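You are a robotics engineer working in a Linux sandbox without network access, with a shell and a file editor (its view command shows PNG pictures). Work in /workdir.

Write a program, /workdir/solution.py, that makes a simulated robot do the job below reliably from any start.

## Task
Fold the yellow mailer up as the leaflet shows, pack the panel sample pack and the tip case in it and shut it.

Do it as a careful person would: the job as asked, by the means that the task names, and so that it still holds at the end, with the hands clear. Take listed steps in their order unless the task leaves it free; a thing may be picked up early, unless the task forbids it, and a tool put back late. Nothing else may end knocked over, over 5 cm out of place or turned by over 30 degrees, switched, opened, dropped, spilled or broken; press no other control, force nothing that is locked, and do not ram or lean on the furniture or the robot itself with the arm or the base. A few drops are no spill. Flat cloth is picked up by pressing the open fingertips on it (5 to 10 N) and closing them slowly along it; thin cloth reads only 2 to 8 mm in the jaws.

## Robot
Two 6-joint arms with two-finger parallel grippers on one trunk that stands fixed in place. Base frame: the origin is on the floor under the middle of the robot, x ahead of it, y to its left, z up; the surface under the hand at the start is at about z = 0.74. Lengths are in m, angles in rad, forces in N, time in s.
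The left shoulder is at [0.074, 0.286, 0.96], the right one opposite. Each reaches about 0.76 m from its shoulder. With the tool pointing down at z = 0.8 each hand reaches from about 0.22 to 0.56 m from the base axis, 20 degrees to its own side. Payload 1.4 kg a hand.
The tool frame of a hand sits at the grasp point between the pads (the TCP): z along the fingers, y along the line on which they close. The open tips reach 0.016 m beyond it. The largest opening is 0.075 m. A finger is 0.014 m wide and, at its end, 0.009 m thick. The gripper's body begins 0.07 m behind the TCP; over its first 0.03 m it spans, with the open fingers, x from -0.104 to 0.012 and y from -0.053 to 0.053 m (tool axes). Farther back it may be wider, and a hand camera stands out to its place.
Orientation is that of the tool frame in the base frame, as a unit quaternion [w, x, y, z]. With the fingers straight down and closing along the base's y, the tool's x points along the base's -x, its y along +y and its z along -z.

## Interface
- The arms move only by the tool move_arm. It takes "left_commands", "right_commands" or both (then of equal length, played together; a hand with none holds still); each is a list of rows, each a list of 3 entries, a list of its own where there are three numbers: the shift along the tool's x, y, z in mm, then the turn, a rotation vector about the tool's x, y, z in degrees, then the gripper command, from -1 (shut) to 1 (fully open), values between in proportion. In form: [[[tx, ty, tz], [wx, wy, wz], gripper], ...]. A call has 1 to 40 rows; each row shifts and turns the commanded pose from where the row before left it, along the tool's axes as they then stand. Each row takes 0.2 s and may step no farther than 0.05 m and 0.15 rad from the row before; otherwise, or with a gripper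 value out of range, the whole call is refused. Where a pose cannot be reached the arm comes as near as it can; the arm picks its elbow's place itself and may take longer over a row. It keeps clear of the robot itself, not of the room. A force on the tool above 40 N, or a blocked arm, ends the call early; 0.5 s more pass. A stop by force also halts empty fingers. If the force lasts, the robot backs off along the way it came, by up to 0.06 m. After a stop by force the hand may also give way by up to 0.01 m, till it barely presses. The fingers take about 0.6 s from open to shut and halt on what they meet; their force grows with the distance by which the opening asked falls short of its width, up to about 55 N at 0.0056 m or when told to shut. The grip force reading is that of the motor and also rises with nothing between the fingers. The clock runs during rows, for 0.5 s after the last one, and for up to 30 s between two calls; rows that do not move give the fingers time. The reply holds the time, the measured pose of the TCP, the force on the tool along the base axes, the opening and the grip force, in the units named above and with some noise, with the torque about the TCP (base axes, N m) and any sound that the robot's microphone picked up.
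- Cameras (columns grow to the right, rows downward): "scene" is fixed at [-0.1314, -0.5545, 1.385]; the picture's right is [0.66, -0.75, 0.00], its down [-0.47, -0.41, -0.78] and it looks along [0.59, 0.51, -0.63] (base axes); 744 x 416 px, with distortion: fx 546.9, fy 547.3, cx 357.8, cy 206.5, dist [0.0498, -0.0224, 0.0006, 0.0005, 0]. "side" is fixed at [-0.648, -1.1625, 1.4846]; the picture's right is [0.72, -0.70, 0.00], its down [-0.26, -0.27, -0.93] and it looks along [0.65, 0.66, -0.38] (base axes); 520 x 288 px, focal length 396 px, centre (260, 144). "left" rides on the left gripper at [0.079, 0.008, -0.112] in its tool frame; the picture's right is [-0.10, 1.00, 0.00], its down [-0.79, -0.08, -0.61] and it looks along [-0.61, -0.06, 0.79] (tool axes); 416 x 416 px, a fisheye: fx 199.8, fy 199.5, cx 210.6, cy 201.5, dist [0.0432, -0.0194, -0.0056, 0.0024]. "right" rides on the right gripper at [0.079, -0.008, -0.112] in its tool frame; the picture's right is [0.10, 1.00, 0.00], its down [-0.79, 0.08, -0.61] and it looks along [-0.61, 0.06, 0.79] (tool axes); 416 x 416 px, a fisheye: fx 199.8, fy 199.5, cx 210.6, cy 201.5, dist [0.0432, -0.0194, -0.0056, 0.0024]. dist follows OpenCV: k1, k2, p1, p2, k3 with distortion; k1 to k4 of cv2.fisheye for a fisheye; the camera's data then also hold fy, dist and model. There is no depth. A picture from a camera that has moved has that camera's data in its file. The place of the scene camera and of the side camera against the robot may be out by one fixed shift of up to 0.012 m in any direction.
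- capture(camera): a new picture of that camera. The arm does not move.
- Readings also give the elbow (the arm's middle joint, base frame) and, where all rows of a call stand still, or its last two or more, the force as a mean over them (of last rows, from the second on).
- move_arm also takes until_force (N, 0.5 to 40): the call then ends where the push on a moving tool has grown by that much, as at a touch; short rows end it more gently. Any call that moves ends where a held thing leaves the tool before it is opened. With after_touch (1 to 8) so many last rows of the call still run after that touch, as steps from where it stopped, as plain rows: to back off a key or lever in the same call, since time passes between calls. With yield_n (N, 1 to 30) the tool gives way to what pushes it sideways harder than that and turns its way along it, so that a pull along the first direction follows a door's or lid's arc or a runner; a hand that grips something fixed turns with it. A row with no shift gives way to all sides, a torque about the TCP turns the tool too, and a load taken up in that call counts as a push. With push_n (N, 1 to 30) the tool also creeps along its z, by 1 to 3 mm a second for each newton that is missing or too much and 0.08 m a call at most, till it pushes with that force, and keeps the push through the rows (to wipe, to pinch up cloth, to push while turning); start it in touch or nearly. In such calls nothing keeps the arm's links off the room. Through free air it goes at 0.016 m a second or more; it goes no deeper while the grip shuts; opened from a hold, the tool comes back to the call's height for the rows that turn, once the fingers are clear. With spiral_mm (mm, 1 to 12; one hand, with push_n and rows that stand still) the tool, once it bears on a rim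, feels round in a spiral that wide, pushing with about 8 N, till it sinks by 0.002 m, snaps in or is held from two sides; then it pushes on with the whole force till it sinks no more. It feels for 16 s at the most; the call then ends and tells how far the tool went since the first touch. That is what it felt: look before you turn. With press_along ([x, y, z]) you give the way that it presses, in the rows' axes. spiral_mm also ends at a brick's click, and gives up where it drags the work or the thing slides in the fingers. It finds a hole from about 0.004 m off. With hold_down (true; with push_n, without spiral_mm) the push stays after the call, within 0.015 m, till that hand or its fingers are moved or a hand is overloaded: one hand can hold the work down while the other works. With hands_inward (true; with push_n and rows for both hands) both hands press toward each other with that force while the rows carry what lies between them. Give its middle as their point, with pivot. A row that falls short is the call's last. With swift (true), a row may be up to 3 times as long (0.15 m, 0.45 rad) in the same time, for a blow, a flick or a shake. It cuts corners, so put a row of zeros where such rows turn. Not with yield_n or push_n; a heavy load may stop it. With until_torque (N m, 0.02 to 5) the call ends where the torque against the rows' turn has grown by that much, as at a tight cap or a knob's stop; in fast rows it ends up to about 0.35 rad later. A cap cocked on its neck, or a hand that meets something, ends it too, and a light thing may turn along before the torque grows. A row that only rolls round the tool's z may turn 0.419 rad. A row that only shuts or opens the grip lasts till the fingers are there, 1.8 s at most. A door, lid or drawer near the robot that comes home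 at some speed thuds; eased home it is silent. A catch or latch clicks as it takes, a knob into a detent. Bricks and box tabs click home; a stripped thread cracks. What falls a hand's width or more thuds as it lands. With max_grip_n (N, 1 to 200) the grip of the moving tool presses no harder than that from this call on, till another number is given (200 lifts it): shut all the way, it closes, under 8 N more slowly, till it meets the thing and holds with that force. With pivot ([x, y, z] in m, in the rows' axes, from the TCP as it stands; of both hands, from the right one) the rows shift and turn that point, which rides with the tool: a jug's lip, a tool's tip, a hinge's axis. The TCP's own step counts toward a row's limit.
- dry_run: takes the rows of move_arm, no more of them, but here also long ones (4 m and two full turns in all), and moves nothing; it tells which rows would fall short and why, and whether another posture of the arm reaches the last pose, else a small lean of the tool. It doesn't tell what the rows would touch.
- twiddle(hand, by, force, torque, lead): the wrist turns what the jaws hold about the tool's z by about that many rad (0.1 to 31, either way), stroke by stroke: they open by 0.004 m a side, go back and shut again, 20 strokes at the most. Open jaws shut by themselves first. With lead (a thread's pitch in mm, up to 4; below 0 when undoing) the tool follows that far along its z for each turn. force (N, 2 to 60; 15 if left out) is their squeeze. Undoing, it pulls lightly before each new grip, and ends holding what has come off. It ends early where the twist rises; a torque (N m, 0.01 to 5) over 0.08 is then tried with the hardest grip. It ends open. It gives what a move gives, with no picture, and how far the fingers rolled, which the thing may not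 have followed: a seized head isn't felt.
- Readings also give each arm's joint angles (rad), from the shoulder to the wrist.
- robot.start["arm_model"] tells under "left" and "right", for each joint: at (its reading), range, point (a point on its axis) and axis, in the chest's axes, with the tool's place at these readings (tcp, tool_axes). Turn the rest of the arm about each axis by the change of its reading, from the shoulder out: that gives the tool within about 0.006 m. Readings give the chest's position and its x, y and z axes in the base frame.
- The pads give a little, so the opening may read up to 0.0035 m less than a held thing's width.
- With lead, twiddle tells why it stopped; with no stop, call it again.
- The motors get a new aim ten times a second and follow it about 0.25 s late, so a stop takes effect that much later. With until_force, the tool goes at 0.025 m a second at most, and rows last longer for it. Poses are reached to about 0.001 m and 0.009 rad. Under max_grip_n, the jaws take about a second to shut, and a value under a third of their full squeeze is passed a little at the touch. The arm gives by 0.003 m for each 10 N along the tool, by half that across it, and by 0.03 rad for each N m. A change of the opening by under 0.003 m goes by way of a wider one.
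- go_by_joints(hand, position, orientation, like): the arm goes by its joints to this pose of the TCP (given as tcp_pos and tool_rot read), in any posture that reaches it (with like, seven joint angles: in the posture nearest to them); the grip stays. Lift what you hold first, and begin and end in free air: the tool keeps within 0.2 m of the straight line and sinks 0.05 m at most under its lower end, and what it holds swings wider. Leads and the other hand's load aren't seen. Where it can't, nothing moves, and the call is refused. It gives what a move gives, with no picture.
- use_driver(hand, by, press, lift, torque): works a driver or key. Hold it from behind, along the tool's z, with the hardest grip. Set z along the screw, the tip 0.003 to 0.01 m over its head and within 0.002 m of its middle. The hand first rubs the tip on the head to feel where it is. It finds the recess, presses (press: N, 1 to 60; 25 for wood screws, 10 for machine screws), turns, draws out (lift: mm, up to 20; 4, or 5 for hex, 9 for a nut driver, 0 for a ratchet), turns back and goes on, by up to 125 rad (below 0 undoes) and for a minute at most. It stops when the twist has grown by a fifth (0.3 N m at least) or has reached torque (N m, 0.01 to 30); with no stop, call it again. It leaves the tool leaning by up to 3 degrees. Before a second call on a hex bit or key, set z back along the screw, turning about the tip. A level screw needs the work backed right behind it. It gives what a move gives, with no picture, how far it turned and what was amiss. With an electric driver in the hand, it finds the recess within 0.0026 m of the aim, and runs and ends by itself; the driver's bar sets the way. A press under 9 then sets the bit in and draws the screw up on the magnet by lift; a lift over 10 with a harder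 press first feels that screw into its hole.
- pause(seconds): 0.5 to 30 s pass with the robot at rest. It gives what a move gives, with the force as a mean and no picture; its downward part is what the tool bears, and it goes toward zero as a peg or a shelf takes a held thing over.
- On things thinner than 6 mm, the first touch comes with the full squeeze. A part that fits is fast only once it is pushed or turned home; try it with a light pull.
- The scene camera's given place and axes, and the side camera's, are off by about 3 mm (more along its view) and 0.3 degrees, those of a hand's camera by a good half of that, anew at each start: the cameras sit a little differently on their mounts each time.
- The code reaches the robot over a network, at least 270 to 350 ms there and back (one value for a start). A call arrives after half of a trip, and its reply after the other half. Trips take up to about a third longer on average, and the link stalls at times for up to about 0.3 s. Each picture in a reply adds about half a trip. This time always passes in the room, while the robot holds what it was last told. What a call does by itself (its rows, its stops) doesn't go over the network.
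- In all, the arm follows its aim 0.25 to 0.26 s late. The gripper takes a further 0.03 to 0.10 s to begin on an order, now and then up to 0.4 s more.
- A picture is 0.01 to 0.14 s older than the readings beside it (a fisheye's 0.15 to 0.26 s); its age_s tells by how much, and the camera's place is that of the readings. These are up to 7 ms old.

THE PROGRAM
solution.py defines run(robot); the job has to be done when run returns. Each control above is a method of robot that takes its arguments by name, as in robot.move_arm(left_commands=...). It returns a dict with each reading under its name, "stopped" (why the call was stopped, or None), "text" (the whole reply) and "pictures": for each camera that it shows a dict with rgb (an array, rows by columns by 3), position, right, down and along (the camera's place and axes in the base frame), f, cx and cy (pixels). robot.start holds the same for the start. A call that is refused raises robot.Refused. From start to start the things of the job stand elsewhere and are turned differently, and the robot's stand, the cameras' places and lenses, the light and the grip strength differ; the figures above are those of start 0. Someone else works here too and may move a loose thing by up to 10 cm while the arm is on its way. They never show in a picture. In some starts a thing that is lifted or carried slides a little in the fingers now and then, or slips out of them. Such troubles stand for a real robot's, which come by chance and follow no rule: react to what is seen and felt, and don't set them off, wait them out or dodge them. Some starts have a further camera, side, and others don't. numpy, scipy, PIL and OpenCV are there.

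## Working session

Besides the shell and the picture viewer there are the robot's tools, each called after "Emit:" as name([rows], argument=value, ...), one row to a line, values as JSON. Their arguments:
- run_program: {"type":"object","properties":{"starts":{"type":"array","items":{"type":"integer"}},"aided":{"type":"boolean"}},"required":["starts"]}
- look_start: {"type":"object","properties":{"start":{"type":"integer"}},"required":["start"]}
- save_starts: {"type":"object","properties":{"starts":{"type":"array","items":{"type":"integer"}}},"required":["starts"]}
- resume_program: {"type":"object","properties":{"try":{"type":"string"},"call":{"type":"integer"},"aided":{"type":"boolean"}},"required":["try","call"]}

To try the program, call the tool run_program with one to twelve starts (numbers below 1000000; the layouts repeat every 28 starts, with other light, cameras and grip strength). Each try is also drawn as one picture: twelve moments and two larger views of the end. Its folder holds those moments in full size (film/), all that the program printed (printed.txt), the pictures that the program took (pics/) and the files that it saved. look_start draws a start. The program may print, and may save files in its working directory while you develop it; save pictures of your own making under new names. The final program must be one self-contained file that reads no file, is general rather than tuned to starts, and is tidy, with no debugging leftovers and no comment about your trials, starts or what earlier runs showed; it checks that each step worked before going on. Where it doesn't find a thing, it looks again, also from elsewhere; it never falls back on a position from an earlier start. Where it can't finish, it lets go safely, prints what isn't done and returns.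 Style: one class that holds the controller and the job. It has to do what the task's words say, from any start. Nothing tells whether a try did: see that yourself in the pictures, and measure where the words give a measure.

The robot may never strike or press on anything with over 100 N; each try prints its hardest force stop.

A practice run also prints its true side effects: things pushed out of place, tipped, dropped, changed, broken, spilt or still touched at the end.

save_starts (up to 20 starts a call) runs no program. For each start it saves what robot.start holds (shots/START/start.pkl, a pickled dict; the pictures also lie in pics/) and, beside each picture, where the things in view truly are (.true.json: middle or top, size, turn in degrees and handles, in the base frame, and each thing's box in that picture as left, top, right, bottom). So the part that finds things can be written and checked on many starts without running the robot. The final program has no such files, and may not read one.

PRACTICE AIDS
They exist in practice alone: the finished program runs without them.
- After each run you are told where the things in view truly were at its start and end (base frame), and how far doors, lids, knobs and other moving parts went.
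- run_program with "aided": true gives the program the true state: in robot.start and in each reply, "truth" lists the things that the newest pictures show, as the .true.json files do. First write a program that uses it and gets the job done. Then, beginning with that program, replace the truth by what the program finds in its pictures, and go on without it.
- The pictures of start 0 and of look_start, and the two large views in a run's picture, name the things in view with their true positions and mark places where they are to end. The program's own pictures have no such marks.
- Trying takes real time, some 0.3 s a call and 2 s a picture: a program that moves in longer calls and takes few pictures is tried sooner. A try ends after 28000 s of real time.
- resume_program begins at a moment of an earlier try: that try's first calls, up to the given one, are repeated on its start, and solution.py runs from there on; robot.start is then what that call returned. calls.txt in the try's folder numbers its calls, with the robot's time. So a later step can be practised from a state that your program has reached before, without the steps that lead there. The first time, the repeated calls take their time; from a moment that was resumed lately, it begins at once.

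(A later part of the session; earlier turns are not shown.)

```bash
cd /workdir; cat src/e_plan.py; tail -20 runs/086_start0/printed.txt
```

```text
    # ------------------------------------------------------------------ the table and what is on it

    def bare_table(self, shot):
        """Pixels of the even surface that surrounds the flat blank."""
        shade = np.log(cv2.GaussianBlur(shot["rgb"], (0, 0), 1.0) + 8)
        ring = (self.edge_point + 20 * self.edge_normal)[self.edge_cut]
        seeds = self.project(shot, apply(self.view(shot, self.state), ring[self.panel_at(ring) < 0]))
        seeds = seeds[~self.lookup(shot["hidden"] | shot["card"], seeds)]
        if len(seeds) < 30:
            return np.zeros(shot["card"].shape, bool)
        self.table_colour.setdefault(shot["side"], np.median(self.lookup(shot["rgb"], seeds), 0))
        shade -= np.median(self.lookup(shade, seeds), 0)
        bright = shade.mean(2)
        slope = np.hypot(cv2.Sobel(bright, -1, 1, 0), cv2.Sobel(bright, -1, 0, 1)) / 8
        even = (np.abs(bright) < .4) & (np.abs(shade - bright[..., None]).max(2) < .05) & (slope < .022) & ~shot["hidden"]
        labels = ndimage.label(ndimage.binary_opening(even, np.ones((3, 3))))[0]
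        votes = np.bincount(self.lookup(labels * (np.abs(bright) < .15), seeds), minlength=labels.max() + 1)
        votes[0] = 0
        return ndimage.binary_dilation(votes[labels] > .12 * votes.max(), iterations=2)

    def cells(self):
        """The points of the table that a map's cells stand for."""
        return lattice(*(np.arange(size) for size in MAP_SIZE), 0)[:, :, 0].swapaxes(0, 1) * MAP_STEP + (*MAP_CORNER, self.state[BOX][2])

    def map_table(self, shots):
        """Find the table's extent, the walls around it and the clutter on it."""
        cells = self.cells()
        bare, looks = np.zeros((2, *cells.shape[:2]))
        for shot in shots:
            camera = self.camera(shot)
            steep = camera[2, 3] - cells[..., 2] > .42 * np.linalg.norm(cells - camera[:3, 3], axis=-1)
            pixels = self.project(shot, apply(inverse(camera), cells))
            bare += self.lookup(self.bare_table(shot), pixels) & steep
            looks += ~self.lookup(shot["hidden"], pixels) & steep
        free = bare > .3 * looks
        blank = self.panel_at(apply(inverse(self.box()), cells)) >= 0
        own = ndimage.binary_dilation(blank, iterations=3) | (self.item_room(cells) < 22)
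        labels = ndimage.label(ndimage.binary_opening(free | own, iterations=2))[0]
        free &= labels == np.bincount(labels[own]).argmax()
        hull = cv2.convexHull(cv2.findNonZero((ndimage.binary_opening(free, iterations=2) | blank).astype("u1")))
        table = cv2.fillConvexPoly(np.zeros(free.shape, "u1"), hull, 1) > 0
        corners = cv2.approxPolyDP(hull, 3, True)[:, 0] * MAP_STEP + MAP_CORNER
        self.walls = []
        for a, b in zip(corners, np.roll(corners, -1, 0)):
            normal = np.array([b[1] - a[1], a[0] - b[0]]) / np.linalg.norm(b - a)
            normal *= np.sign(normal @ (a - corners.mean(0)))
            if np.linalg.norm(b - a) > 150 and all(normal @ (a - arm["points"][0, :2]) > 60 for arm in self.arms.values()):
                self.walls.append((normal, normal @ a))
        signed = lambda mask: (ndimage.distance_transform_edt(mask) - ndimage.distance_transform_edt(~mask)) * MAP_STEP
        blocked = ndimage.binary_erosion(table, iterations=3) & ~free & ~own
        self.support, self.clutter = signed(table), signed(~ndimage.binary_opening(blocked, np.ones((2, 2))))

    def mapped(self, layer, points):
        return self.lookup(layer, (points[..., :2] - MAP_CORNER) / MAP_STEP)

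    @staticmethod
    def least(layer, places, points):
        """The least value of a map under points that ride with a thing, for each of its places (x, y, z, yaw)."""
        shifts, turns = (places[:, :2] - MAP_CORNER) @ (1, 1j), np.exp(1j * np.radians(places[:, 3]))
        spots = np.outer(turns.astype("c8"), (points[:, :2] @ (1, 1j) / MAP_STEP).astype("c8"))
        spots += shifts[:, None] / MAP_STEP
        spots = spots.view("f4").reshape(*spots.shape, 2)
        return cv2.remap(layer.astype("f4"), spots, None, cv2.INTER_LINEAR, borderMode=cv2.BORDER_REPLICATE).min(1)

    def room(self, points):
        """Free space round points: to the walls, and to clutter, which is taken to be the higher the larger it is."""
        gap = self.mapped(self.clutter, points)
        gap = np.maximum(gap, points[..., 2] - self.state[BOX][2] - 50 + 2 * np.minimum(gap, 0))
        for normal, offset in self.walls:
            gap = np.minimum(gap, offset - points[..., 0] * normal[0] - points[..., 1] * normal[1])
        return gap

    def item_room(self, points, skip=None):
        gap = np.full(points.shape[:-1], 300.0)
        for name, pose in self.items.items():
            if name != skip and name not in self.packed:
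                beyond = np.abs(apply(inverse(pose), points)) - np.array(self.sizes[name]) * (.5, .5, 1)
                gap = np.minimum(gap, np.linalg.norm(np.maximum(beyond, 0), axis=-1) + np.minimum(beyond[..., :2].max(-1), 0))
        return gap

    def ease(self, side, poses):
        """How far (about mm) each pose is from the arm's limits, the robot's own body and the room."""
        if poses.size > 16 * 2000:
            parts = np.array_split(poses.reshape(-1, 4, 4), poses.size // 16 // 2000 + 1)
            return np.concatenate([self.ease(side, part) for part in parts]).reshape(poses.shape[:-2])
        angles, elbow, wrist = self.linkage(side, poses)
        joints, (low, high) = self.postures(side, poses, angles), self.arms[side]["range"].T
        ease = np.array(2 * np.degrees(np.minimum(np.minimum(joints - low, high - joints).min(-1) - .05, (angles[..., 2] - .3) / 2)))
        near, parts = ease > -14, self.hand_parts(side, 50)
        points = np.vstack([parts[1][4:], parts[3][4:]] + [(part + part[np.arange(8) ^ 4])[:4] / 2 for part in parts[4:]] + parts[4:])
        points, elbow, wrist, foot = apply(poses[near], points), elbow[near], wrist[near], self.arms[side]["points"][0]
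        x, y, z = np.moveaxis(points, -1, 0)
        body = np.minimum(np.maximum(x - 175, z - 857), np.maximum(np.sqrt((x - foot[0]) ** 2 + (y - foot[1]) ** 2) - 70, z - 1080)).min(-1)
        mast = np.linalg.norm(np.linspace(elbow[:, :2], wrist[:, :2], 7), axis=-1).min(0) - 130
        room = np.minimum(self.room(points).min(-1) - 12, np.minimum(self.room(wrist), self.room(elbow)) - 70)
        ease[near] = np.minimum.reduce([ease[near], body, mast, 3 * (z.min(-1) - self.state[BOX][2] - 8), room])
        return ease[()]

    def footprint(self, every=4):
        frames = self.panel_frames(self.state)
        return np.vstack([self.folded(frames, self.edge_owner[::every], self.edge_point[::every]),
                          self.folded(frames, self.face_owner[::every], self.face_point[::every])])

    def hand_room(self, side, poses, opening, *skip):
        """Least distance from a hand at each of the poses to the card, the items and the other hand."""
        parts = self.hand_parts(-side, self.opening[-side])
        cloud = [apply(self.true_pose(-side), np.vstack(parts + [part.mean(0) for part in parts]))]
        if "mailer" in skip:
            cloud[0] += 1e3
        else:
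            cloud.append(apply(self.box(), self.footprint(1)))
        block = lattice(np.linspace(-.5, .5, 7), (-.5, 0, .5), (.3, 1)).reshape(-1, 3)
        held = self.holding.get(side, (None,))[0]
        cloud += [apply(pose, block * self.sizes[name]) for name, pose in self.items.items() if name not in (*skip, held)]
        x, y, z = np.moveaxis((np.vstack(cloud) - poses[..., None, :3, 3]) @ poses[..., :3, :3], -1, 0)
        up = np.clip((TIP - z) / 84, 0, 1)
        gaps = [np.maximum.reduce([low - x, x - high, np.abs(y) - half, back - z, z - ahead]) for low, high, half, back, ahead in (
            (-7 - 78 * up, 7 + 5 * up, opening / 2 + 9 + 14 * up, -68, TIP), (-104, 12, 53, -100, -68),
            (-76, -12, 32, -215, -100), (-20, 96, 22, -138, -105), *[(-56, 56, 24, -15, 35)] * (held in ITEMS))]
        return np.minimum(np.minimum.reduce(gaps).min(-1), self.arm_room(side, poses))

    def arm_room(self, side, poses):
        """Least distance from an arm at each of the poses to the other arm, both taken as rows of balls."""
        def balls(side, poses):
            _, elbow, wrist = self.linkage(side, poses)
            knuckle = wrist - 60 * poses[..., :3, 2]
            hand = apply(poses, [(-44, 0, -150), (-75, 0, -90), (-20, 0, -90), (70, 0, -120)])
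            return np.concatenate([np.linspace(elbow, knuckle, 5, axis=-2), wrist[..., None, :], hand], -2)

        between = balls(side, poses)[..., None, :] - balls(-side, self.true_pose(-side))
        return np.linalg.norm(between, axis=-1).min((-1, -2)) - 95

    @staticmethod
    def step_poses(step, side):
        return [(side * hand, tool((side * x, y, z), 90 + side * (facing - 90), (side * lean[0], lean[1])))
                for hand, (x, y, z), facing, lean in STEPS[step]]

    def step_points(self, step, side, every=4):
        """Points of the box frame that the card and the fingertips need in a step."""
        tips = [apply(pose, (0, 0, TIP)) for _, pose in self.step_poses(step, side)]
        return np.vstack([self.footprint(every)] + tips + [lattice((-214, 214), (110, 165), 20).reshape(-1, 3)] * (step == "book"))

    def fitness(self, step, side, places, load=None):
        """How much room a step has with the box at each of the places (x, y, z, yaw), and what that costs.

        A load is the name of an item to be packed and the grip by which it is taken.
        """
        boxes, cells, points = planar(*places.T), self.cells(), self.step_points(step, side)
        floor = lattice((-75, 75), (-40, 85 if step == "book" else 45), 0).reshape(-1, 3)
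        room = np.minimum(self.least(self.room(cells), places, points) - 6, self.least(self.support, places, floor) + 8)
        if load:
            pose = self.items[load[0]] @ load[1]
            arm = np.vstack([apply(pose, np.vstack(self.hand_parts(side, 60))), np.linspace(*self.linkage(side, pose)[1:], 12)])
            room = np.minimum.reduce([room, self.least(self.distances(arm), places, points).clip(0, 90) / 2 - 20,
                                      self.berths(side, *load, boxes)[1].max(0)])
        for hand, pose in self.step_poses(step, side):
            hopeful = room > (-40 if len(places) > 1 else -1e3)
            room[hopeful] = np.minimum(room[hopeful], self.ease(hand, boxes[hopeful] @ pose))
            room[~hopeful] -= 15
        crowding = np.clip(20 - self.least(self.item_room(cells), places, points), 0, 22)
        return room, 3 * np.maximum(22 - room, 0) + 25 * np.maximum(6 - room, 0) + 3 * crowding

    def better_side(self, step):
        """The hand that has more room for a step, with the box at its best place."""
        places = lattice(np.arange(260, 440, 15), np.arange(-260, 200, 20), self.state[BOX][2], np.arange(-150, -25, 10)).reshape(-1, 4)
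        return max(HAND, key=lambda side: min(self.fitness(step, side, places)[0].max(), 15) + side)

    def route(self, side, hold, judge):
        """The cheapest way to slide the box, held by one hand, to a place that `judge` likes: cost, room there, places."""
        start = self.state[BOX]
        axes = [np.arange(start[0] % 15 + 210, 520, 15), np.arange(start[1] % 20 - 440, 160, 20), start[3] % 10 + np.arange(-270, 90, 10)]
        places = lattice(axes[0], axes[1], start[2], axes[2])[:, :, 0]
        node = np.unravel_index(np.linalg.norm(np.concatenate([places[..., :2] - start[:2], wrap(places[..., 3:] - start[3])], -1), axis=-1).argmin(), places.shape[:3])
        boxes = planar(*np.moveaxis(places, -1, 0))
        ease = self.ease(side, boxes @ hold)
        open_ = ease >= min(2, ease[node])
        cells, toll = self.cells(), np.full(ease.shape, np.inf)
        hazard = 1.5 * np.maximum(14 - self.room(cells), 0) + .3 * np.maximum(12 - self.item_room(cells), 0) + .1 * np.maximum(120 - cells[..., 0], 0)
        toll[open_] = 2 + np.maximum(8 - ease[open_], 0) - self.least(-hazard, places[open_], self.footprint())
        away = np.abs(places[..., 3] + 90)
        room, end = np.full(ease.shape, -100.0), 3000 + 10 * away
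        goals = open_ & (away < 66)
        if goals.any():
            room[goals], end[goals] = judge(places[goals])
            end[goals] += 25 * np.maximum(-self.ease(side, raised(boxes[goals] @ hold @ frame(place=(0, 0, -55)), 25)), 0)
        total = end = np.where(open_, end, np.inf)
        for _ in range(50):
            total = np.minimum(end, ndimage.minimum_filter(total + toll, 3, mode=("nearest", "nearest", "wrap")))
        way, cost = [], total[node]
        while total[node] < end[node] and len(way) < 50:
            around = (node + lattice(*[(0, -1, 1)] * 3).reshape(-1, 3)) % ease.shape
            around = around[np.abs(around - node)[:, :2].max(1) < 2]
            node = tuple(around[(total + toll)[tuple(around.T)].argmin()])
            way.append(places[node])
        return cost, room[node], way

    # ------------------------------------------------------------------ finding things

    def item_colours(self, shot, name, shaded):
        """Pixels in the colour of an item's case, and how much each pixel looks like its white label (-1 to 1)."""
        red, green, blue = (shot["rgb"] / self.table_colour[shot["side"]]).transpose(2, 0, 1)
        reddish = (red > 1.4 * green + .05) & (green - blue < .3 * (red - blue))
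        case = reddish if name == "tip case" else (np.maximum(red, green) < .75) & ~reddish
        return case & ~shot["hidden"], np.clip((blue - (.62 if shaded else 1.15)) / .35, -1, 1) * ~shot["hidden"]

    def find_item(self, shot, name, near=None):
        """Score, pose and size of an item that lies on the table (near a pose, if given): by its label, or else by its outline."""
        case, white = self.item_colours(shot, name, near is not None and self.inside(near, name))
        fine = [cv2.resize(image.astype("f4"), None, fx=4, fy=4) for image in (2 * case - 1, white)]
        camera, table, (length, width, height) = self.camera(shot), self.state[BOX][2], ITEMS[name]
        sample = lambda image, poses, points: self.lookup(image, 4 * self.project(shot, apply(poses, points)) + 1.5)
        facing = lambda poses, points, normals: (apply(poses, points) * (normals @ np.swapaxes(poses[:, :3, :3], 1, 2))).sum(-1) < 0
        along = np.linspace(-.8, .8, 7)
        rim = np.vstack([lattice(along, (-1, 1), 0).reshape(-1, 3), lattice((-1, 1), along[::2], 0).reshape(-1, 3)])
        edges = np.vstack([rim + UP, rim - UP, lattice((-1, 1), (-1, 1), 0).reshape(-1, 3)])

        def by_label(size, places):
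            poses, outward = inverse(camera) @ planar(*places.T), np.trunc(rim)
            border, flanks = (rim * (.425, .35, 0) + UP) * size, (rim + UP) * size / 2
            crisp = sum(sample(fine[1], poses, border - gap * outward) - sample(fine[1], poses, border + gap * outward) for gap in (1.5, 3.5))
            seen = facing(poses, flanks, outward)
            return .8 * crisp.mean(1) / 4 + .2 * (sample(fine[0], poses, flanks) * seen).sum(1) / np.maximum(seen.sum(1), 1)

        def by_outline(size, places):
            poses, points, outward = inverse(camera) @ planar(*places.T), (edges + UP) * size / 2, np.trunc(edges)
            one = np.eye(3)[np.abs(outward).argmax(1)] * outward
            contour = facing(poses, points, one) ^ facing(poses, points, outward - one)
            steps = sum(sample(fine[0], poses, points - 1.8 * outward) - sample(fine[0], poses, points + gap * outward) for gap in (2, 5))
            return .8 * (steps * contour).sum(1) / contour.sum(1) / 4

        cells = lattice(np.arange(150, 900, 7), np.arange(-600, 600, 7), table).reshape(-1, 3)
        cells = cells[(self.mapped(self.support, cells) > -20) & (camera[2, 3] - table > .35 * np.linalg.norm(cells - camera[:3, 3], axis=1))]
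        if near is not None:
            cells = cells[np.linalg.norm(cells - near[:3, 3], axis=1) < 150]
        labelled = ndimage.binary_dilation(case, iterations=30) & (cv2.blur(white, (3, 3)) > 0)
        solid = ndimage.binary_dilation(ndimage.binary_opening(case, np.ones((3, 3))), iterations=3)
        found = []
        for score, size, likely in ((by_label, (length, width, height), labelled), (by_outline, (length, width, height), solid),
                                    (by_outline, (length, height, width), solid)):
            middles = cells[self.lookup(likely, self.project(shot, apply(inverse(camera), cells + UP * height)))]
            if len(middles) and not (found and found[0][0] > .5 and found[0][3] is by_label):
                places = (np.c_[middles, 0 * middles[:, 0]][:, None] + lattice(0, 0, 0, np.arange(0, 180, 12)).reshape(-1, 4)).reshape(-1, 4)
                place, best = self.refine(partial(score, size), places, np.array([7.0, 7, 0, 12]))
                found.append((best, planar(*place), size, score))
        return max((sight[:3] for sight in found if sight[0] > .5), key=lambda sight: sight[0], default=None)

    @staticmethod
    def viewpoints():
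        return [(side, tool((x, y - 250 * (side > 0), 985), facing, 5 * polar(facing))) for side in HAND
                for x, y, facing in ((310, 70, 130), (335, 10, 205), (380, -60, 165))[::-side]]

    def survey(self):
        """Look over the table from high up, find the blank, and map what is around it."""
        shots = []
        for side, pose in self.viewpoints():
            self.park(-side)
            self.travel(side, pose, 75)
            shots.append(self.snap(side))
        self.forget()
        found = [self.search(shot, 340, 180) for shot in shots]
        order = np.argsort([-score for _, score in found])
        if found[order[0]][1] < .3:
            raise Mishap("the mailer is not in sight")
        self.state = found[order[0]][0]
        for index in order:
            self.fit(shots[index], self.search(shots[index], 75, 10)[0])
        self.map_table(shots)
        return shots, next(shot for shot, (_, score) in zip(shots, found) if score > .7 * found[order[0]][1])

    def note_items(self, shots):
        for name in set(ITEMS) - set(self.items) - self.packed:
            places = [None] + [self.box()] * bool(self.locked)
            found = [sight for sight in (self.find_item(shot, name, near) for shot in shots for near in places) if sight]
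            if found:
                _, self.items[name], self.sizes[name] = max(found, key=lambda sight: sight[0])

    def calibrate(self):
        """Look at the blank from many sides and heights, to learn how each arm truly stands."""
        shots = []
        for side in (1, -1):
            self.park(-side)
            for swing, lean, height, aside in ((0, (0, 0), 160, 0), (-80, (0, 0), 110, 0), (80, (0, 0), 110, 0), (70, (0, 25), 80, 40),
                                               (0, (25, 0), 80, 40), (-70, (0, -25), 80, -40), (-90, (35, 0), 70, 0)):
                pose, room = self.vantage(side, height, [swing], lean, aside)
                if room > 10:
                    with contextlib.suppress(Mishap):
                        self.travel(side, pose)
                    shots.append(self.snap(side))
                    self.fit(shots[-1], self.search(shots[-1], 25, 0)[0])
        return shots
While finding the mailer: the left arm has no room.
While finding the mailer: the left arm has no room.
While finding the mailer: the left arm has no room.
While finding the mailer: the left arm has no room.
Not done: finding the mailer, raising the front wall, folding the back wall, folding the f
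 fm:4
```

```bash
cd /workdir; cat src/f_hold.py
```

```text
    # ------------------------------------------------------------------ holding and moving the box

    def note(self, *what):
        pass

    def look(self, side, touched=()):
        return self.match(self.snap(side), touched)

    def watch(self, side, angles=(), shift=3, yaw=2.5):
        """Look again after a touch that has left creases at about these angles: name -> (angle, spread)."""
        for name in self.loose_creases():
            self.loosen(FOLD + INDEX[name], 1.5 if self.angle(name) > 15 else .4)
        for name, (angle, spread) in dict(angles).items():
            self.expect(name, angle, spread)
        self.box_may_have_moved(shift, yaw)
        if self.look(side, list(angles)) > .16:
            raise Mishap("the mailer does not look as it should")

    def vantage(self, side, height, swings=(0,), lean=(0, 0), aside=0):
        """A pose in reach that is nearly over the box, and the room that it has."""
        middle = apply(self.box(), (0, 40 if self.angle("back") < 30 else 0, height))
        bearing = np.degrees(np.arctan2(*(self.arms[side]["points"][0] - middle)[1::-1]))
        shifts = lattice(np.arange(-100, 201, 20), np.arange(-100, 101, 20), 0).reshape(-1, 3)
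        poses = np.vstack([planar(*middle, bearing) @ planar(*shifts.T, 0) @ tool((0, aside, 0), swing, lean) for swing in swings])
        rooms = np.minimum(self.ease(side, poses), self.hand_room(side, poses, 75) - 15)
        best = np.argmax(4 * np.minimum(rooms, 25) - np.tile(np.linalg.norm(shifts, axis=1), len(swings)))
        return poses[best], rooms[best]

    def overlook(self, first=1):
        """With both hands free, see from high up how the box stands, and search the table for it if need be."""
        for side in HAND:
            self.let_go(side)
        for side, pose in [(first, None), (-first, None), *self.viewpoints()]:
            view, room = self.vantage(side, 215, (0, 45, -45)) if pose is None else (pose, 1)
            if room < 0:
                continue
            self.park(-side)
            self.travel(side, view, 75)
            shot, known = self.snap(side), (self.state.copy(), self.cov.copy())
            if pose is not None:
                self.state = self.search(shot, 340, 180)[0]
            self.box_may_have_moved(5, 3)
            for name in self.loose_creases():
                self.loosen(FOLD + INDEX[name], 4 if self.angle(name) > 15 else 1)
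            if self.match(shot, self.loose_creases()) < .08 and shot["card"][self.outline(shot, self.state)].sum() > 1500:
                return
            self.state, self.cov = known
        raise Mishap("the mailer is not in sight")

    def approach(self, side, pose, opening):
        """Go to a pose near the box, and make sure from there that the box is still where it was."""
        before = self.box()
        self.travel(side, pose, opening)
        self.watch(side, shift=1.5, yaw=1)
        if self.apart(before, self.box()) > 30:
            raise Mishap("the mailer has moved")

    def posed(self, angles):
        """The panels' frames with some creases at other angles."""
        state = self.state.copy()
        for name, angle in angles.items():
            state[FOLD + INDEX[name]] = angle
        return self.panel_frames(state)

    def pin(self, side, place, lean, force):
        """Press the card onto the table with shut fingertips, and keep pressing."""
        self.let_go(side)
        pose = lambda height: self.at((side * place[0], place[1], height), 90 - 90 * side, (side * lean[0], lean[1]))
        self.approach(side, pose(70), 0)
        near = pose(CARD + 5 + np.hypot(*lean) / 7)
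        self.move(side, near, step=15)
        self.settle(side, near)
        self.holding[side] = "pin", side
        self.press_down(side, force)
        self.note("pinned", side)

    def clasp(self, side, grip, thinnest=.9, thickest=7):
        """Shut the jaws, and check that they hold card."""
        self.stay(side, 4, 0, max_grip_n=200)
        self.holding[side] = grip
        self.note(grip[0], side)
        if not thinnest < self.width(side) < thickest:
            raise Mishap(f"the {HAND[side]} hand missed the {grip[0]}")

    def grip_room(self, side, grip, boxes):
        """How well a grip can be taken with the box at each of the poses."""
        shifts = [(0, 0, -4)] + [(0, -27, -16)] * (grip[0] == "front")
        return np.min([self.ease(side, boxes @ frame(place=shift) @ grip_pose(*grip)) for shift in shifts], 0)

    def take(self, side, kind, end=None, outward=1):
        """Have the hand hold the box, by one of its grips."""
        grip = kind, side if end is None else end, outward
        if self.holding.get(side) != grip:
            if kind in ("front", "upright front", "wall") and self.grip_room(side, grip, self.box()) < -12:
                raise Mishap(f"the {kind} is out of the {HAND[side]} hand's reach")
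            self.let_go(side)
            if "front" in kind or -side not in self.holding:
                self.park(-side)
            {"front": self.grip_front, "upright front": self.grip_upright_front, "ear": self.grip_back_ear,
             "wall": self.grip_wall, "lid": self.grip_lid}[kind](side, grip)

    def let_go(self, side, angles=()):
        """Open the jaws and draw the hand clear of what it holds."""
        if self.holding.get(side, (None,))[0] in ITEMS and self.holds(side):
            self.rise(side, 110)
            self.travel(side, raised(self.holding[side][1], 50))
            return self.set_down(side, raised(self.holding[side][1], 1), 60, 16)
        kind = self.holding.pop(side, (None,))[0]
        if kind in ITEMS:
            self.items.pop(kind, None)
            self.stay(side, 3, 75, max_grip_n=200)
        elif kind == "front":
            self.rebase(side)
            pose, out = self.true_pose(side), -self.box()[:3, 1]
            self.move(side, (pose, 12), (frame(place=out * 6) @ pose, 40), (frame(place=out * 22) @ pose, 72), step=6)
            angles = {"front": (44, 10), **dict(angles)}
        elif kind not in (None, "pin"):
            self.stay(side, 3, 34)
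        if kind:
            self.rebase(side)
            clear = self.true_pose(side) @ frame(place=(0, 0, -50 if kind in ("lid", "wall") else -62))
            self.move(side, clear, raised(clear, {"lid": 60, "wall": 30}.get(kind, 20)), step=15)
            self.watch(side, angles)

    def grip_front(self, side, grip):
        """Take the half raised front wall from above; it comes upright as the jaws close and rise with its edge."""
        def astride(angle, slack):
            cos, sin = polar(angle)
            depth = min(58.4 * (polar(start)[1] + max(sin - polar(max(start, 58))[1], 0)) - 6, 40)
            span = (depth * cos + CARD) / sin
            return shifted(span / 2 - 58.4 * cos, 58.4 * sin - depth - 24), min(span + slack, 75)

        shifted = lambda y, z: self.box() @ frame(place=(0, y, z)) @ grip_pose(*grip)
        start = min(self.angle("front"), 85)
        self.approach(side, raised(astride(start, 24)[0], 80), astride(start, 24)[1])
        start = min(self.angle("front"), 85)
        self.move(side, astride(start, 24))
        self.settle(side, astride(start, 24)[0], 2)
        self.move(side, astride(start, 10), astride(start, 2))
        self.move(side, *[astride(angle, -1) for angle in np.linspace(start, 90, 13)], astride(90, 0), astride(90, 0), max_grip_n=12)
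        self.note("astride", side)
        self.stay(side, 2, 9)
        self.move(side, shifted(0, -4), step=4)
        self.clasp(side, grip)
        self.watch(side, {"front": (90, 4)}, 6)

    def grip_upright_front(self, side, grip):
        """Take the creased front wall from above, and hold it a little short of upright."""
        def astride(angle):
            return self.at((side * 38, -54 - 24 / np.tan(np.radians(angle)), 24), 90 - 90 * side, (side * 27, angle - 90))

        start = np.clip(self.angle("front"), 70, 90)
        self.approach(side, astride(start) @ frame(place=(0, 0, -75)), 36)
        self.move(side, astride(start), astride(84))
        self.settle(side, astride(84), 1.5)
        self.clasp(side, grip)
        self.watch(side, {"front": (84, 3)})

    def grip_back_ear(self, side, grip):
        """Take a back ear, bring the back wall upright by it and press the box down."""
        def astride(angle):
            ear = self.posed({"back": angle, "back ear" + END[side]: 90})[INDEX["back ear" + END[side]]]
            return self.at(apply(ear, (side * 117, 84, CARD / 2)), -90, (0, 47 - angle))

        self.approach(side, raised(astride(self.angle("back")) @ frame(place=(0, 0, -50)), 30), 32)
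        start = self.angle("back")
        self.move(side, astride(start) @ frame(place=(0, 0, -50)), astride(start))
        self.settle(side, astride(start), 1.5)
        self.clasp(side, grip)
        self.move(side, *[raised(astride(angle), 2) for angle in np.linspace(start, 85, 3)], step=6)
        self.press_down(side, 6)
        self.watch(side, {"back": (87, 3), "back ear" + END[side]: (90, 2)})
        self.trim_back(side)

    def trim_back(self, side):
        """Have the back wall a little short of upright, where a side flap can pass the lid and go in."""
        for _ in range(3):
            self.note("trim", side)
            if 85 < self.angle("back") < 89.3:
                return
            hinge = self.box() @ frame(place=(0, 54, 0))
            self.rebase(side)
            turned = hinge @ frame(turn((np.radians(86.5 - self.angle("back")), 0, 0))) @ inverse(hinge)
            self.move(side, raised(turned @ self.true_pose(side), 3))
            self.press_down(side, 6)
            self.watch(side, {"back": (87, 2.5)})

    def grip_wall(self, side, grip):
        """Take a finished side wall; the hand leans the farther forward once the wings are being folded."""
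        y, lean = (-15, 40) if self.angle("tuck") > 30 else (-8, 33)
        astride = lambda z: self.at((side * 85, y, z), -90, (0, -lean))
        self.approach(side, astride(85), 36)
        self.move(side, astride(85), astride(35))
        self.settle(side, astride(35))
        self.clasp(side, grip, 4, 14)

    def at_lid(self, side, out, up, inward, lean):
        """Pose of a hand that comes from the side, with its jaws across the lid's plane."""
        lid = self.panel_frames(self.state)[INDEX["lid"]] @ frame(turn((-np.pi / 2, 0, 0)), (0, 113.1, CARD / 2))
        return self.box() @ lid @ tool((side * out, -inward, up), 90 - 90 * side, (side * lean, 0))

    def grip_lid(self, side, grip):
        """Take the upright lid from the side, over its flat wing."""
        self.approach(side, self.at_lid(side, 120, 125, 0, 62), 36)
        self.move(side, self.at_lid(side, 112, 110, 0, 62), self.at_lid(side, 100, 68, 0, 66), self.at_lid(side, 64, 50, 0, 66))
        self.settle(side, self.at_lid(side, 64, 50, 0, 66), 1.5)
        self.clasp(side, grip)

    def carry(self, side, way):
        """Slide the box, which the hand holds, through places (x, y, z, yaw)."""
        self.park(-side)
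        self.rebase(side)
        hold, places = inverse(self.box()) @ self.true_pose(side), np.vstack([self.state[BOX], *way])
        places[:, 3] = np.unwrap(places[:, 3], period=360)
        places[1:-1] = (places[:-2] + 2 * places[1:-1] + places[2:]) / 4
        self.move(side, *[raised(planar(*place), 5) @ hold for place in places], planar(*places[-1]) @ hold, step=12)
        self.placed(side, hold)

    def placed(self, side, hold):
        """Take the box's place from the hand that holds it, and check it in a picture."""
        self.set_box(self.true_pose(side) @ inverse(hold))
        self.watch(side, shift=4)
        self.note("placed", side)
        if self.width(side) < .9:
            raise Mishap("the mailer has slipped out")

    def grips(self):
        """The ways in which the box can be moved as it is now: hand and grip."""
        if self.locked:
            return [(side, ("wall", side, 1)) for side in self.locked if self.lid_slope() > 70]
        if self.angle("front") > 65 and all(grip[0] != "front" for grip in self.holding.values()):
            return [(side, ("upright front", side, 1)) for side in HAND]
        return [(side, ("front", end, outward)) for side in HAND for end in HAND for outward in (1, -1)]

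    def bring(self, step, side, favourite=None, load=None):
        """Slide the box to where there is room for a step, if need be by one grip after another and with items put aside."""
        judge, carried = lambda places: self.fitness(step, side, places, load), 0
        for _ in range(6):
            self.find_items()
            cost = judge(self.state[BOX][None])[1][0] + (abs(wrap(self.state[BOX][3] + 90)) > 66) * 1e4
            plans = [(cost + 25 - 50 * carried, 0, (), [])]
            usable = [(hand, grip) for hand, grip in self.grips() if self.holding.get(hand) == grip or self.grip_room(hand, grip, self.box()) > 0]
            if step == "book" and not usable:
                self.shove()
                continue
            for hand, grip in usable * int(cost > 30):
                price, _, way = self.route(hand, grip_pose(*grip), judge)
                plans += [(price + 25 * (self.holding.get(hand) != grip) + 25 * (hand != favourite), hand, grip, way)] * bool(way)
            _, hand, grip, way = min(plans)
            needed = [apply(planar(*place), self.footprint(1)) for place in way[2:]]
            needed = np.vstack(needed + [apply(planar(*[self.state[BOX], *way][-1]), self.step_points(step, side, 1))])
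            busy = self.distances(np.vstack([needed, apply(self.box(), self.footprint(1))]))
            if step != "pack" and any(self.stage(name, busy) for name in list(self.items) if self.item_room(needed, *set(ITEMS) - {name}).min() < 5):
                continue
            if not way:
                break
            self.take(hand, *grip)
            self.carry(hand, way)
            carried += 1
        self.note("room %s %.0f %s" % (step, judge(self.state[BOX][None])[0][0], self.state[BOX].round()))

    def shove(self):
        """Push the flat blank toward a place where its front wall is in reach."""
        def merit(boxes):
            points = apply(boxes, self.footprint())
            return 4 * np.minimum(self.levers(boxes, [30])[1].max(0), 20) + 3 * np.minimum(self.room(points).min(1), 5)

        lying = self.folded(self.panel_frames(self.state), self.edge_owner, self.edge_point)[:, 2] < 5
        rim = np.flatnonzero(lying & self.edge_cut & (self.panel_at(self.edge_point + 25 * self.edge_normal) < 0))[::2]
        side = self.nudge(self.box(), self.edge_point[rim], self.edge_normal[rim], (0, 55, CARD / 2), 120, merit)
        self.box_may_have_moved(25, 8)
        self.overlook(side)

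    def nudge(self, pose, points, normals, middle, gyration, merit, height=0):
        """Push a thing along the table, at that point of its rim which brings it nearest to a pose of high merit."""
        goals = pose @ planar(*lattice(np.arange(-120, 121, 20), np.arange(-120, 121, 20), 0, np.arange(-45, 46, 15)).reshape(-1, 4).T)
        pushes, arms = -50 * normals, points - middle
        spins = np.cross(arms, pushes)[:, 2] / (gyration ** 2 + (arms ** 2).sum(1))
        ends = pose @ planar(*(points + pushes).T, np.degrees(spins)) @ planar(*(-points).T, 0)
        marks = [(gyration, 0, 0), (-gyration, 0, 0)]
        far = np.linalg.norm(apply(ends, marks)[:, None] - apply(goals, marks), axis=-1).mean(-1)
        values, plans = (merit(goals) - far).max(1) + merit(ends) / 10, []
        points, ways = apply(pose, points * (1, 1, 0)), -normals @ pose[:3, :3].T
        for side in HAND:
            strokes, costs = [], []
            for point, way, value in zip(points, ways, values):
                bearing = np.degrees(np.arctan2(*(self.arms[side]["points"][0] - point)[1::-1]))
                shifts = np.array([frame(place=way * along + UP * up) for along, up in ((-20 - height, 60), (-20 - height, 7), (46, 7))])
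                for lean in [size * way[:2] for size in (7, 18)] + [size * polar(bearing) for size in (25, 42) if height]:
                    strokes += [shifts @ tool(point, facing, lean) for facing in bearing + np.arange(-100, 101, 25)]
                    costs += [np.linalg.norm(lean) / 10 - value] * 9
            strokes = np.array(strokes)
            rooms = self.ease(side, strokes).min(1)
            costs = np.array(costs) - np.minimum(rooms, 15) / 3
            fit = (index for index in np.argsort(costs) if rooms[index] > 2 and self.hand_room(side, strokes[index, 1], 0) > 3)
            plans += [(costs[index], side, strokes[index]) for index in islice(fit, 1)]
        if not plans:
            raise Mishap("no place to push at is in reach")
        _, side, (above, start, end) = min(plans)
        self.park(-side)
        self.travel(side, above, 0)
        self.move(side, start)
        self.settle(side, start)
        self.push(side, 7, 3)
        shift = frame(place=end[:3, 3] - start[:3, 3])
        self.play(side, [(blend(self.command[side], shift @ self.command[side], k / 14), 0) for k in range(1, 15)],
                  push_n=3, press_along=self.downward(side))
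        self.note("nudged", side)
        self.rise(side, 60)
        return side
```

```bash
cd /workdir; cat src/f_zfold.py
```

```text
    # ------------------------------------------------------------------ folding

    def touching(self, name, angles, flat, facing, lean, gap=0.0):
        """Pose of a hand whose shut fingers touch a panel's outer face, with their tip over a point of the flat blank."""
        panel = self.posed(angles)[INDEX[name]]
        pose = tool(apply(panel, (*flat, 0)), facing, lean)
        up, wide, thick = lattice(np.linspace(0, 1, 43), np.linspace(0, 1, 7), (-1, 1)).reshape(-1, 3).T
        fingers = np.c_[-7 - 78 * up + (14 + 83 * up) * wide, thick * (9 + 14 * up), TIP - 84 * up]
        points = apply(inverse(panel) @ pose, fingers)
        family = np.flatnonzero(RIDES[:, INDEX[name]])
        pose[:3, 3] -= panel[:3, 2] * (gap + points[np.isin(self.panel_at(points), family), 2].max())
        return self.box() @ pose

    def levers(self, boxes, rolls=(30, 45)):
        """The ways to lever the front wall up (hand, place along it, facing, roll), and the room of each for each box pose."""
        ways = [(side, x, facing, roll) for side in HAND for x in (-62, -35, 35, 62) for facing in (0, 180) for roll in rolls]
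        return ways, np.array([np.min([self.item_room(apply(boxes, (x, -120, 0))) - 12]
                                      + [self.ease(side, boxes @ tool((x, y, z), facing, (0, lean)))
                                         for y, z, lean in ((-83, 50, 0), (-83, 2, -2), (-65, 22, roll))], 0) for side, x, facing, roll in ways])

    def raise_front(self):
        """Get the front wall off the table, far enough to take hold of it."""
        ways, rooms = self.levers(self.box())
        if rooms.max() < 4:
            return self.shove()
        self.lever_front(*ways[np.argmax([min(room, 12) + roll / 3 - abs(x) / 15 - 100 * (room < 4) for room, (_, x, _, roll) in zip(rooms, ways)])])

    def lever_front(self, side, x, facing, roll):
        """Pin the floor with one finger, catch the front wall's edge with the other and roll the hand."""
        out, up = 58.4 * polar(self.angle("front"))
        opening, outer = out + (1 if up < 4 else 5), 1 if facing == 0 else -1
        pose = lambda gap, z: self.at((x, -54 - out - gap, z), facing, (0, -2), outer * opening / 2)
        self.park(-side)
        self.approach(side, pose(4, 50 + up), opening)
        near = pose(opening - out + .6, 8)
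        self.move(side, near)
        self.settle(side, near)
        force = self.touch_down(side, 24 if up < 4 else 15)
        self.note("down", side, outer * opening / 2)
        self.stay(side, 7, 0, push_n=force, max_grip_n=6)
        self.note("shut", side, outer * opening / 2)
        held, rolled = self.width(side), 0
        pivot = frame(place=(0, -outer * (held / 2 + 9), TIP))
        while rolled < roll and self.width(side) > max(held - 12, 15):
            force = np.clip(force + 27 - self.strain(side), 10, 16)
            rows = [(self.command[side] @ pivot @ frame(turn((np.radians(-outer * k * 2.5), 0, 0))) @ inverse(pivot), 0) for k in range(1, 7)]
            self.play(side, rows, push_n=force, max_grip_n=self.GRIP, press_along=self.downward(side))
            self.note("roll", side, outer * held / 2)
            rolled += 15
        self.wait(2)
        start, width, (_, back, lift) = self.command[side], self.width(side), (inverse(self.box()) @ self.true_pose(side))[:3, :3]
        self.play(side, [(start @ frame(place=lift * (8 + 6 * k) + back * min(4 + 4 * k, 10)), min(75, width + 4 * k)) for k in range(6)], max_grip_n=200)
        self.rise(side, 75)
        self.note("lifted", side)
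        self.watch(side, {"front": (.56 * (self.angle("front") + rolled), 10)}, 7)

    def crease_back(self):
        """One hand pins the back wall while the other, which holds the front wall, shuts the blank like a book."""
        def swung(angle, lean, radius):
            out, up = radius * polar(angle)
            return self.box() @ frame(turn((-np.radians(lean), 0, 0)), (0, 54 - out, up)) @ frame(place=(0, 54, 0)) @ hold

        def swing(start, end, **options):
            goals = [swung(*goal) for goal in np.linspace(start, end, int(np.abs(np.subtract(end, start)).max() / 8) + 2)[1:]]
            self.move(side, *goals, step=8, **options)
            self.note("swing%d" % end[0], side)

        def reached():
            """Where the floor's front crease has got to: how far behind the back one, and how high."""
            return apply(inverse(self.box()) @ self.true_pose(side) @ inverse(hold), (0, -54, 0))[1:] - (54, 0)

        if self.angle("front") < 31:
            return self.raise_front()
        side = self.better_side("book")
        self.bring("book", side, side)
        self.take(side, "front")
        self.pin(-side, (60, 100), (38, 14), 18)
        self.rebase(side)
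        hold, pressing = inverse(self.box()) @ self.true_pose(side), lambda: dict(push_n=9, press_along=self.downward(side))
        swing((0, 0, 108), (106, 12, 106))
        led = 106
        while reached()[0] < 8 and led < 125:
            swing((led, 12, 106), (led + 6, 12, 106))
            led += 6
        self.push(side, 3, 7, hold_down=True)
        self.rebase(-side)
        self.move(-side, self.true_pose(-side) @ frame(place=(0, 0, -30)), self.at((-side * 115, 114, 85), 90 + 90 * side, (-side * 34, 4)),
                  self.at((-side * 150, 115, 130), 90 + 90 * side, (-side * 30, -8)))
        del self.holding[-side]
        self.park(-side)
        self.note("left", side)
        swing((led, 12, 106), (128, 12, 106), **pressing())
        self.rebase(side)
        for led in (134, 140, 144, 148, 152, 156):
            if reached()[1] > 64:
                swing((led - 1, 12, 108), (led, 12, 108))
        self.wait(6)
        self.move(side, swung(120, 6, 118))
        self.rebase(side)
        swing((120, 6, 118), (92, -32, 112))
        self.push(side, 5, 8)
        swing((92, -32, 108), (55, -22, 108), **pressing())
        self.rebase(side)
        swing((55, -22, 108), (30, -10, 108))
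        swing((30, -10, 108), (6, 0, 108))
        self.expect("back", 68, 8)
        self.expect("front", 82, 6)
        self.placed(side, hold)
        self.bring("front", side, side)
        self.let_go(side, {"back": (68, 8)})

    def crease_front(self):
        """Bend the front wall far over, so that it springs back no farther than upright."""
        against = lambda angle, y=-99, gap=0: self.touching("front", {"front": angle}, (side * 55, y), 90 - 90 * side, (side * 30, 0), gap)
        side = self.better_side("book")
        self.bring("front", side)
        self.park(side)
        self.pin(-side, (62, 22), (30, -8), 25)
        self.approach(side, raised(against(self.angle("front"), -112, 8), 60), 0)
        start = self.angle("front")
        self.move(side, against(start, -112, 8))
        self.move(side, against(start + 10, -108), *[against(angle, np.interp(angle, (55, 90), (-108, -99)))
                                                     for angle in (70, 90, 110, 125, 140, 155, 170) if angle > start + 15], step=6)
        self.push(side, 8, 6)
        self.note("over", side)
        self.wait(10)
        self.rebase(side)
        self.move(side, against(120), against(90), against(60, -108, 5), raised(against(60, -108, 5), 60))
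        self.watch(side, {"front": (85, 8), "front ear+": (-12, 6), "front ear-": (-12, 6)})
        self.let_go(-side)

    def fold_ear(self, side, wall):
        """While the other hand holds the front wall, bend an ear so far in that it springs back to a right angle."""
        if self.holding.get(-side, ("",))[0] != "upright front" or self.fitness("ears", side, self.state[BOX][None])[0] < 0:
            self.bring("ears", side, -side)
        self.take(-side, "upright front")
        if wall == "front":
            return self.push_ear(side, wall, 158, 0, ((45, 110, 150), (-12, 0, 14)), 4)
        if self.angle("back ear" + END[side]) < 30:
            self.push_ear(side, wall, 75, -90, ((45, 75), (-15, -22)), .5)
        self.push_ear(side, wall, 158, 0, ((45, 100), (-20, -20)), 4)

    def push_ear(self, side, wall, most, facing, leans, dwell):
        """With shut fingertips, push an ear round to an angle and come away again."""
        ear, start = wall + " ear" + END[side], self.angle(wall)

        def against(angle, gap=0):
            leaning, height = start, 20
            if wall == "back":
                leaning, height = np.interp(angle, (0, 25, 60, 100), (start, 84, 84, start + 2)), np.interp(angle, (45, 90), (28, 18))
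            flat = (side * 123, (54 + height) * (1 if wall == "back" else -1))
            return self.touching(ear, {ear: angle, wall: start if gap > 6 else leaning}, flat, 90 + side * (facing - 90),
                                 (side * 43, np.interp(angle, *leans)), gap)

        beside = lambda angle: frame(place=self.box()[:3, 0] * side * 40) @ against(angle, 10)
        self.approach(side, raised(beside(self.angle(ear)), 70), 0)
        first, rest = self.angle(ear), .58 * most - 2
        self.move(side, beside(first), against(first, 8))
        self.move(side, *[against(angle) for angle in np.arange(most, first + 5, -15)[::-1]], step=6)
        self.note(ear, side)
        self.wait(dwell)
        self.move(side, *[against(angle, 3) for angle in np.arange(most - 20, rest, -20)], against(rest, 7), step=8)
        self.move(side, frame(place=self.box()[:3, 0] * side * 25) @ against(rest, 7))
        self.rise(side, 110)
        self.watch(side, {ear: (rest, 10), wall: (start, 5)})

    def rolled(self, side):
        return self.angle("outer" + END[side]) > 70 and self.angle("top" + END[side]) + self.angle("inner" + END[side]) > 165

    def roll_side(self, side):
        """Raise a side flap, bend it over the ears and pinch it together."""
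        def jaws(x, z, lean, opening, finger=-1):
            """The end of the inner (-1) or outer (1) finger's pad at that place."""
            return self.at((side * x, -8, z + 3), -90, (side * lean, -33), -finger * side * opening / 2), opening

        def under(angle, deep, gap=0.0):
            """The shut fingers' inner flank under the flap's edge."""
            x, z = (88.2, 0) + 122.8 * polar(angle) - deep * polar(50) + (9 + deep / 6) * polar(-40)
            return jaws(x + gap, z + 2, 40, 0)

        self.bring("roll", side, -side)
        self.park(side)
        self.take(-side, "wall" if -side in self.locked else "ear")
        if self.rolled(side):
            return self.seat_side(side)
        self.clicks = 0
        start = max(self.angle("outer" + END[side]), 20)
        if start > 55 or self.angle("top" + END[side]) + self.angle("inner" + END[side]) > 40:
            self.approach(side, raised(jaws(150, 86, 38, 44)[0], 30), 44)
            self.press_down(-side, 6)
            self.move(side, jaws(150, 86, 38, 44))
        else:
            self.approach(side, raised(under(start, 30, 30)[0], 80), 0)
            self.rebase(-side)
            hold, edge = raised(self.true_pose(-side), 6), self.box() @ frame(place=(-side * 88.2, 0, 0))
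            self.move(-side, hold, edge @ frame(turn((0, np.radians(-side * 11 * (self.angle("outer" + END[side]) < 18)), 0))) @ inverse(edge) @ hold)
            self.move(side, under(start, 30, 30), under(start, 30))
            self.note("under", side)
            self.move(-side, hold)
            self.press_down(-side, 6)
            self.note("back down", -side)
            self.move(side, *[under(*goal) for goal in ((30, 27), (40, 24), (48, 22), (57, 20)) if goal[0] > start], jaws(139, 85, 40, 0), step=6)
            self.note("raised", side)
        self.move(side, jaws(121, 86, 40, 20 + self.opening[side] / 2), jaws(104, 84, 36, 48), jaws(92, 82, 32, 60), step=6)
        self.note("upright", side, side * self.width(side) / 2)
        self.move(side, jaws(76, 79, 35, 58), jaws(64, 73, 35, 48), jaws(90, 50, 35, 34, 1), step=4)
        self.move(side, jaws(89, 44, 20, 42, 1), step=4)
        self.note("over", side, -side * self.width(side) / 2)
        self.move(side, jaws(89, 36, 6, 38, 1), step=4)
        self.move(side, jaws(89, 22, 0, 34, 1), jaws(89, 14, 0, 32, 1), step=3)
        self.note("wrapped", side, -side * self.width(side) / 2)
        self.rebase(side)
        self.move(side, jaws(89.5, 13, 0, 20, 1), jaws(89.5, 13, 0, 10, 1), step=1.5, max_grip_n=200)
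        self.stay(side, 5, 0)
        self.note("pinched", side)
        self.move(side, jaws(89.5, 5, 0, 0, 1), step=1.5, opening=0)
        self.move(side, jaws(89.5, 8, 0, 14, 1), step=1.5)
        self.stay(side, 3)
        self.move(side, jaws(89.5, 13, 0, 28, 1), step=1.5)
        self.rise(side, 85)
        self.watch(side, {"outer" + END[side]: (90, 3), "top" + END[side]: (78, 8), "inner" + END[side]: (102, 8)}, 5)
        if self.rolled(side):
            self.seat_side(side)

    def seat_side(self, side):
        """Press a rolled side wall down till its tabs click into the slots; if they don't, ease them over and press again."""
        astride = lambda z, opening, x=83.5: (self.at((side * x, -8, z), -90, (0, -33)), opening)
        self.approach(side, astride(90, 0)[0], 0)
        for force in (0, 4, 8, 15):
            if force:
                self.move(side, astride(85, 26), astride(22, 26))
                self.settle(side, astride(22, 26)[0])
                self.move(side, astride(22, 16), astride(21, 0), astride(12, 0), step=1, max_grip_n=force)
                self.note("eased", side)
                self.move(side, astride(12, 14), astride(14, 22), astride(85, 26), step=8, max_grip_n=200)
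                self.rebase(side)
            self.move(side, astride(85, 0), astride(71, 0))
            self.settle(side, astride(71, 0)[0])
            self.touch_down(side, 18)
            self.note("seated", side)
            self.rise(side, 85)
            if self.clicks:
                self.locked.add(side)
                for name in ("front", "back", "front ear" + END[side], "back ear" + END[side], "outer" + END[side]):
                    self.expect(name, 90, 2)
                break
            self.watch(side, {"top" + END[side]: (74, 8), "inner" + END[side]: (104, 8)})
        self.watch(side, {"top" + END[side]: (88, 3), "inner" + END[side]: (92, 3)} if side in self.locked else {})

    def fold_wing(self, side):
        """Push a wing round with one finger of the open hand, then pinch it against the lid."""
        lean = 66 if self.angle("tuck") > 30 else 55

        def front_pad(out, inward, opening=48):
            return self.at_lid(side, out, 44, inward - opening / 2, lean), opening

        self.bring("wing" if lean < 60 else "last wing", side, -side)
        self.take(-side, "wall")
        self.let_go(side)
        self.approach(side, raised(front_pad(115, -32)[0], 60), 48)
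        self.move(side, front_pad(115, -30), front_pad(112, -22))
        self.move(side, front_pad(112, 26), front_pad(98, 36), front_pad(77, 35), step=6)
        self.note("wing90", side)
        self.move(side, front_pad(64, 28), front_pad(54, 21), step=6)
        self.move(side, front_pad(54, 10, 14), front_pad(54, 5, 4), step=3)
        self.wait(1)
        self.note("pinched", side)
        self.move(side, front_pad(54, 12, 20), step=3)
        self.rebase(side)
        self.move(side, front_pad(57, 24, 42), front_pad(65, 34, 52), front_pad(85, 38, 56), front_pad(112, 38, 56), step=6)
        self.rise(side, 150)
        self.watch(side, {"wing" + END[side]: (96, 8), "lid": (self.angle("lid"), 4)})

    def fold_tuck(self, side=1, most=112):
        """While the other hand holds the lid, bend the tuck flap forward."""
        against = lambda angle, reach, gap=0: self.touching("tuck", {"tuck": angle}, (side * 20, reach), -90,
                                                            (side * 15, np.interp(angle, (0, 60, 112), (-8, -5, -22))), gap)
        beside = lambda pose: frame(place=self.box()[:3, 0] * side * 100) @ pose
        self.bring("tuck", side)
        self.take(-side, "lid")
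        self.let_go(side)
        self.approach(side, beside(against(0, 238, 10)), 0)
        self.move(side, beside(against(0, 238, 10)), against(0, 238, 10))
        self.lead[side] = np.zeros(3)
        self.follow(side, [against(35, 245), against(65, 254)], holder=-side)
        self.follow(side, [against(90, 256), against(most, 256)], 4, holder=-side)
        self.wait(2)
        self.note("tuck", side)
        tips = apply(inverse(self.box()) @ self.true_pose(side), [(x, y, TIP) for x in (-7, 7) for y in (-9, 9)])
        _, ahead, inward = apply(inverse(self.panel_frames(self.state)[INDEX["lid"]]), tips).T
        rest = .56 * min(np.degrees(np.arctan2(inward, ahead - 217.6)).max(), most + 8) - 2
        self.note("reached %.0f" % ((rest + 2) / .56))
        self.move(side, *[against(angle, 256, 3) for angle in np.arange(most - 20, rest, -20)], against(rest - 10, 256, 10), step=8)
        self.move(side, beside(against(rest - 10, 256, 10)))
        self.watch(side, {"tuck": (rest, 4)}, 6, 4)
        self.let_go(-side)

    def lid_slope(self):
        return 180 - self.angle("back") - self.angle("lid")

    def lid_jaws(self, side, place, pitch, opening):
        """Jaws across the lid's front edge, with the rear finger at a place."""
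        tilted = frame(turn((np.radians(pitch), 0, 0)), place)
        return self.box() @ tilted @ tool((0, -opening / 2, 3), 90 - 90 * side, (side * 25, 0)), opening

    def shut_lid(self, side=1):
        """Astride the lid's front edge, one finger swings the lid down while the other keeps the tuck pushed in."""
        def spots(slope, tuck, ahead, behind):
            back = np.interp(slope, (88, 95), (87.5, 85))
            frames = self.posed({"back": back, "lid": 180 - back - slope, "tuck": tuck})
            return apply(frames[INDEX["tuck"]], (0, 217.6 + ahead, 0)), apply(frames[INDEX["lid"]], (0, 217.6 - behind, 0))

        def vee(slope, tuck, ahead, behind):
            front, rear = spots(slope, tuck, ahead, behind)
            return self.lid_jaws(side, rear, np.degrees(np.arctan2(rear[2] - front[2], rear[1] - front[1])), np.linalg.norm(front - rear))

        on_lid = lambda slope, opening: self.lid_jaws(side, spots(slope, 90, 0, 30)[1], 2, opening)
        over = lambda height: self.lid_jaws(side, spots(self.lid_slope(), 90, 0, 0)[1] + (0, 13, height), 0, 46)
        self.bring("shut", side)
        self.park(-side)
        self.let_go(side)
        self.approach(side, frame(place=self.box()[:3, 0] * side * 110) @ over(45)[0], 46)
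        slope = self.lid_slope()
        if slope > 70:
            self.move(side, over(45), over(25))
            self.settle(side, over(25)[0], 1.5)
            self.move(side, over(-7), step=4)
        else:
            astride, opening = vee(slope, self.angle("tuck"), 32, 24)
            self.move(side, over(45), (astride @ frame(place=(0, 0, -20)), opening))
            self.settle(side, astride @ frame(place=(0, 0, -20)), 1.5)
            self.move(side, astride, vee(slope, 90, 30, 22), vee(slope, 112, 30, 22), step=4)
        self.note("astride", side)
        self.move(side, *[vee(*spot) for spot in ((88, 100, 30, 9), (75, 106, 30, 13), (60, 110, 30, 18), (48, 112, 30, 22))
                          if spot[0] < slope + 5], step=4)
        self.note("e48", side)
        self.lead[side] = np.zeros(3)
        self.follow(side, [vee(36, 116, 30, 24)], 2, most=12)
        self.note("e36", side)
        self.follow(side, [vee(25, 114, 30, 24)], 3, most=12)
        self.note("e25", side)
        self.move(side, vee(16, 102, 16, 30), step=3)
        self.note("e16", side)
        self.move(side, on_lid(12, 48), on_lid(10, 62), on_lid(3, 62), step=4)
        self.touch_down(side, 14)
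        self.note("pressed", side)
        self.rise(side, 130)
        self.watch(side, {"back": (84, 2), "lid": (85, 10), "tuck": (95, 10)}, 6, 4)
        self.overlook(side)
```

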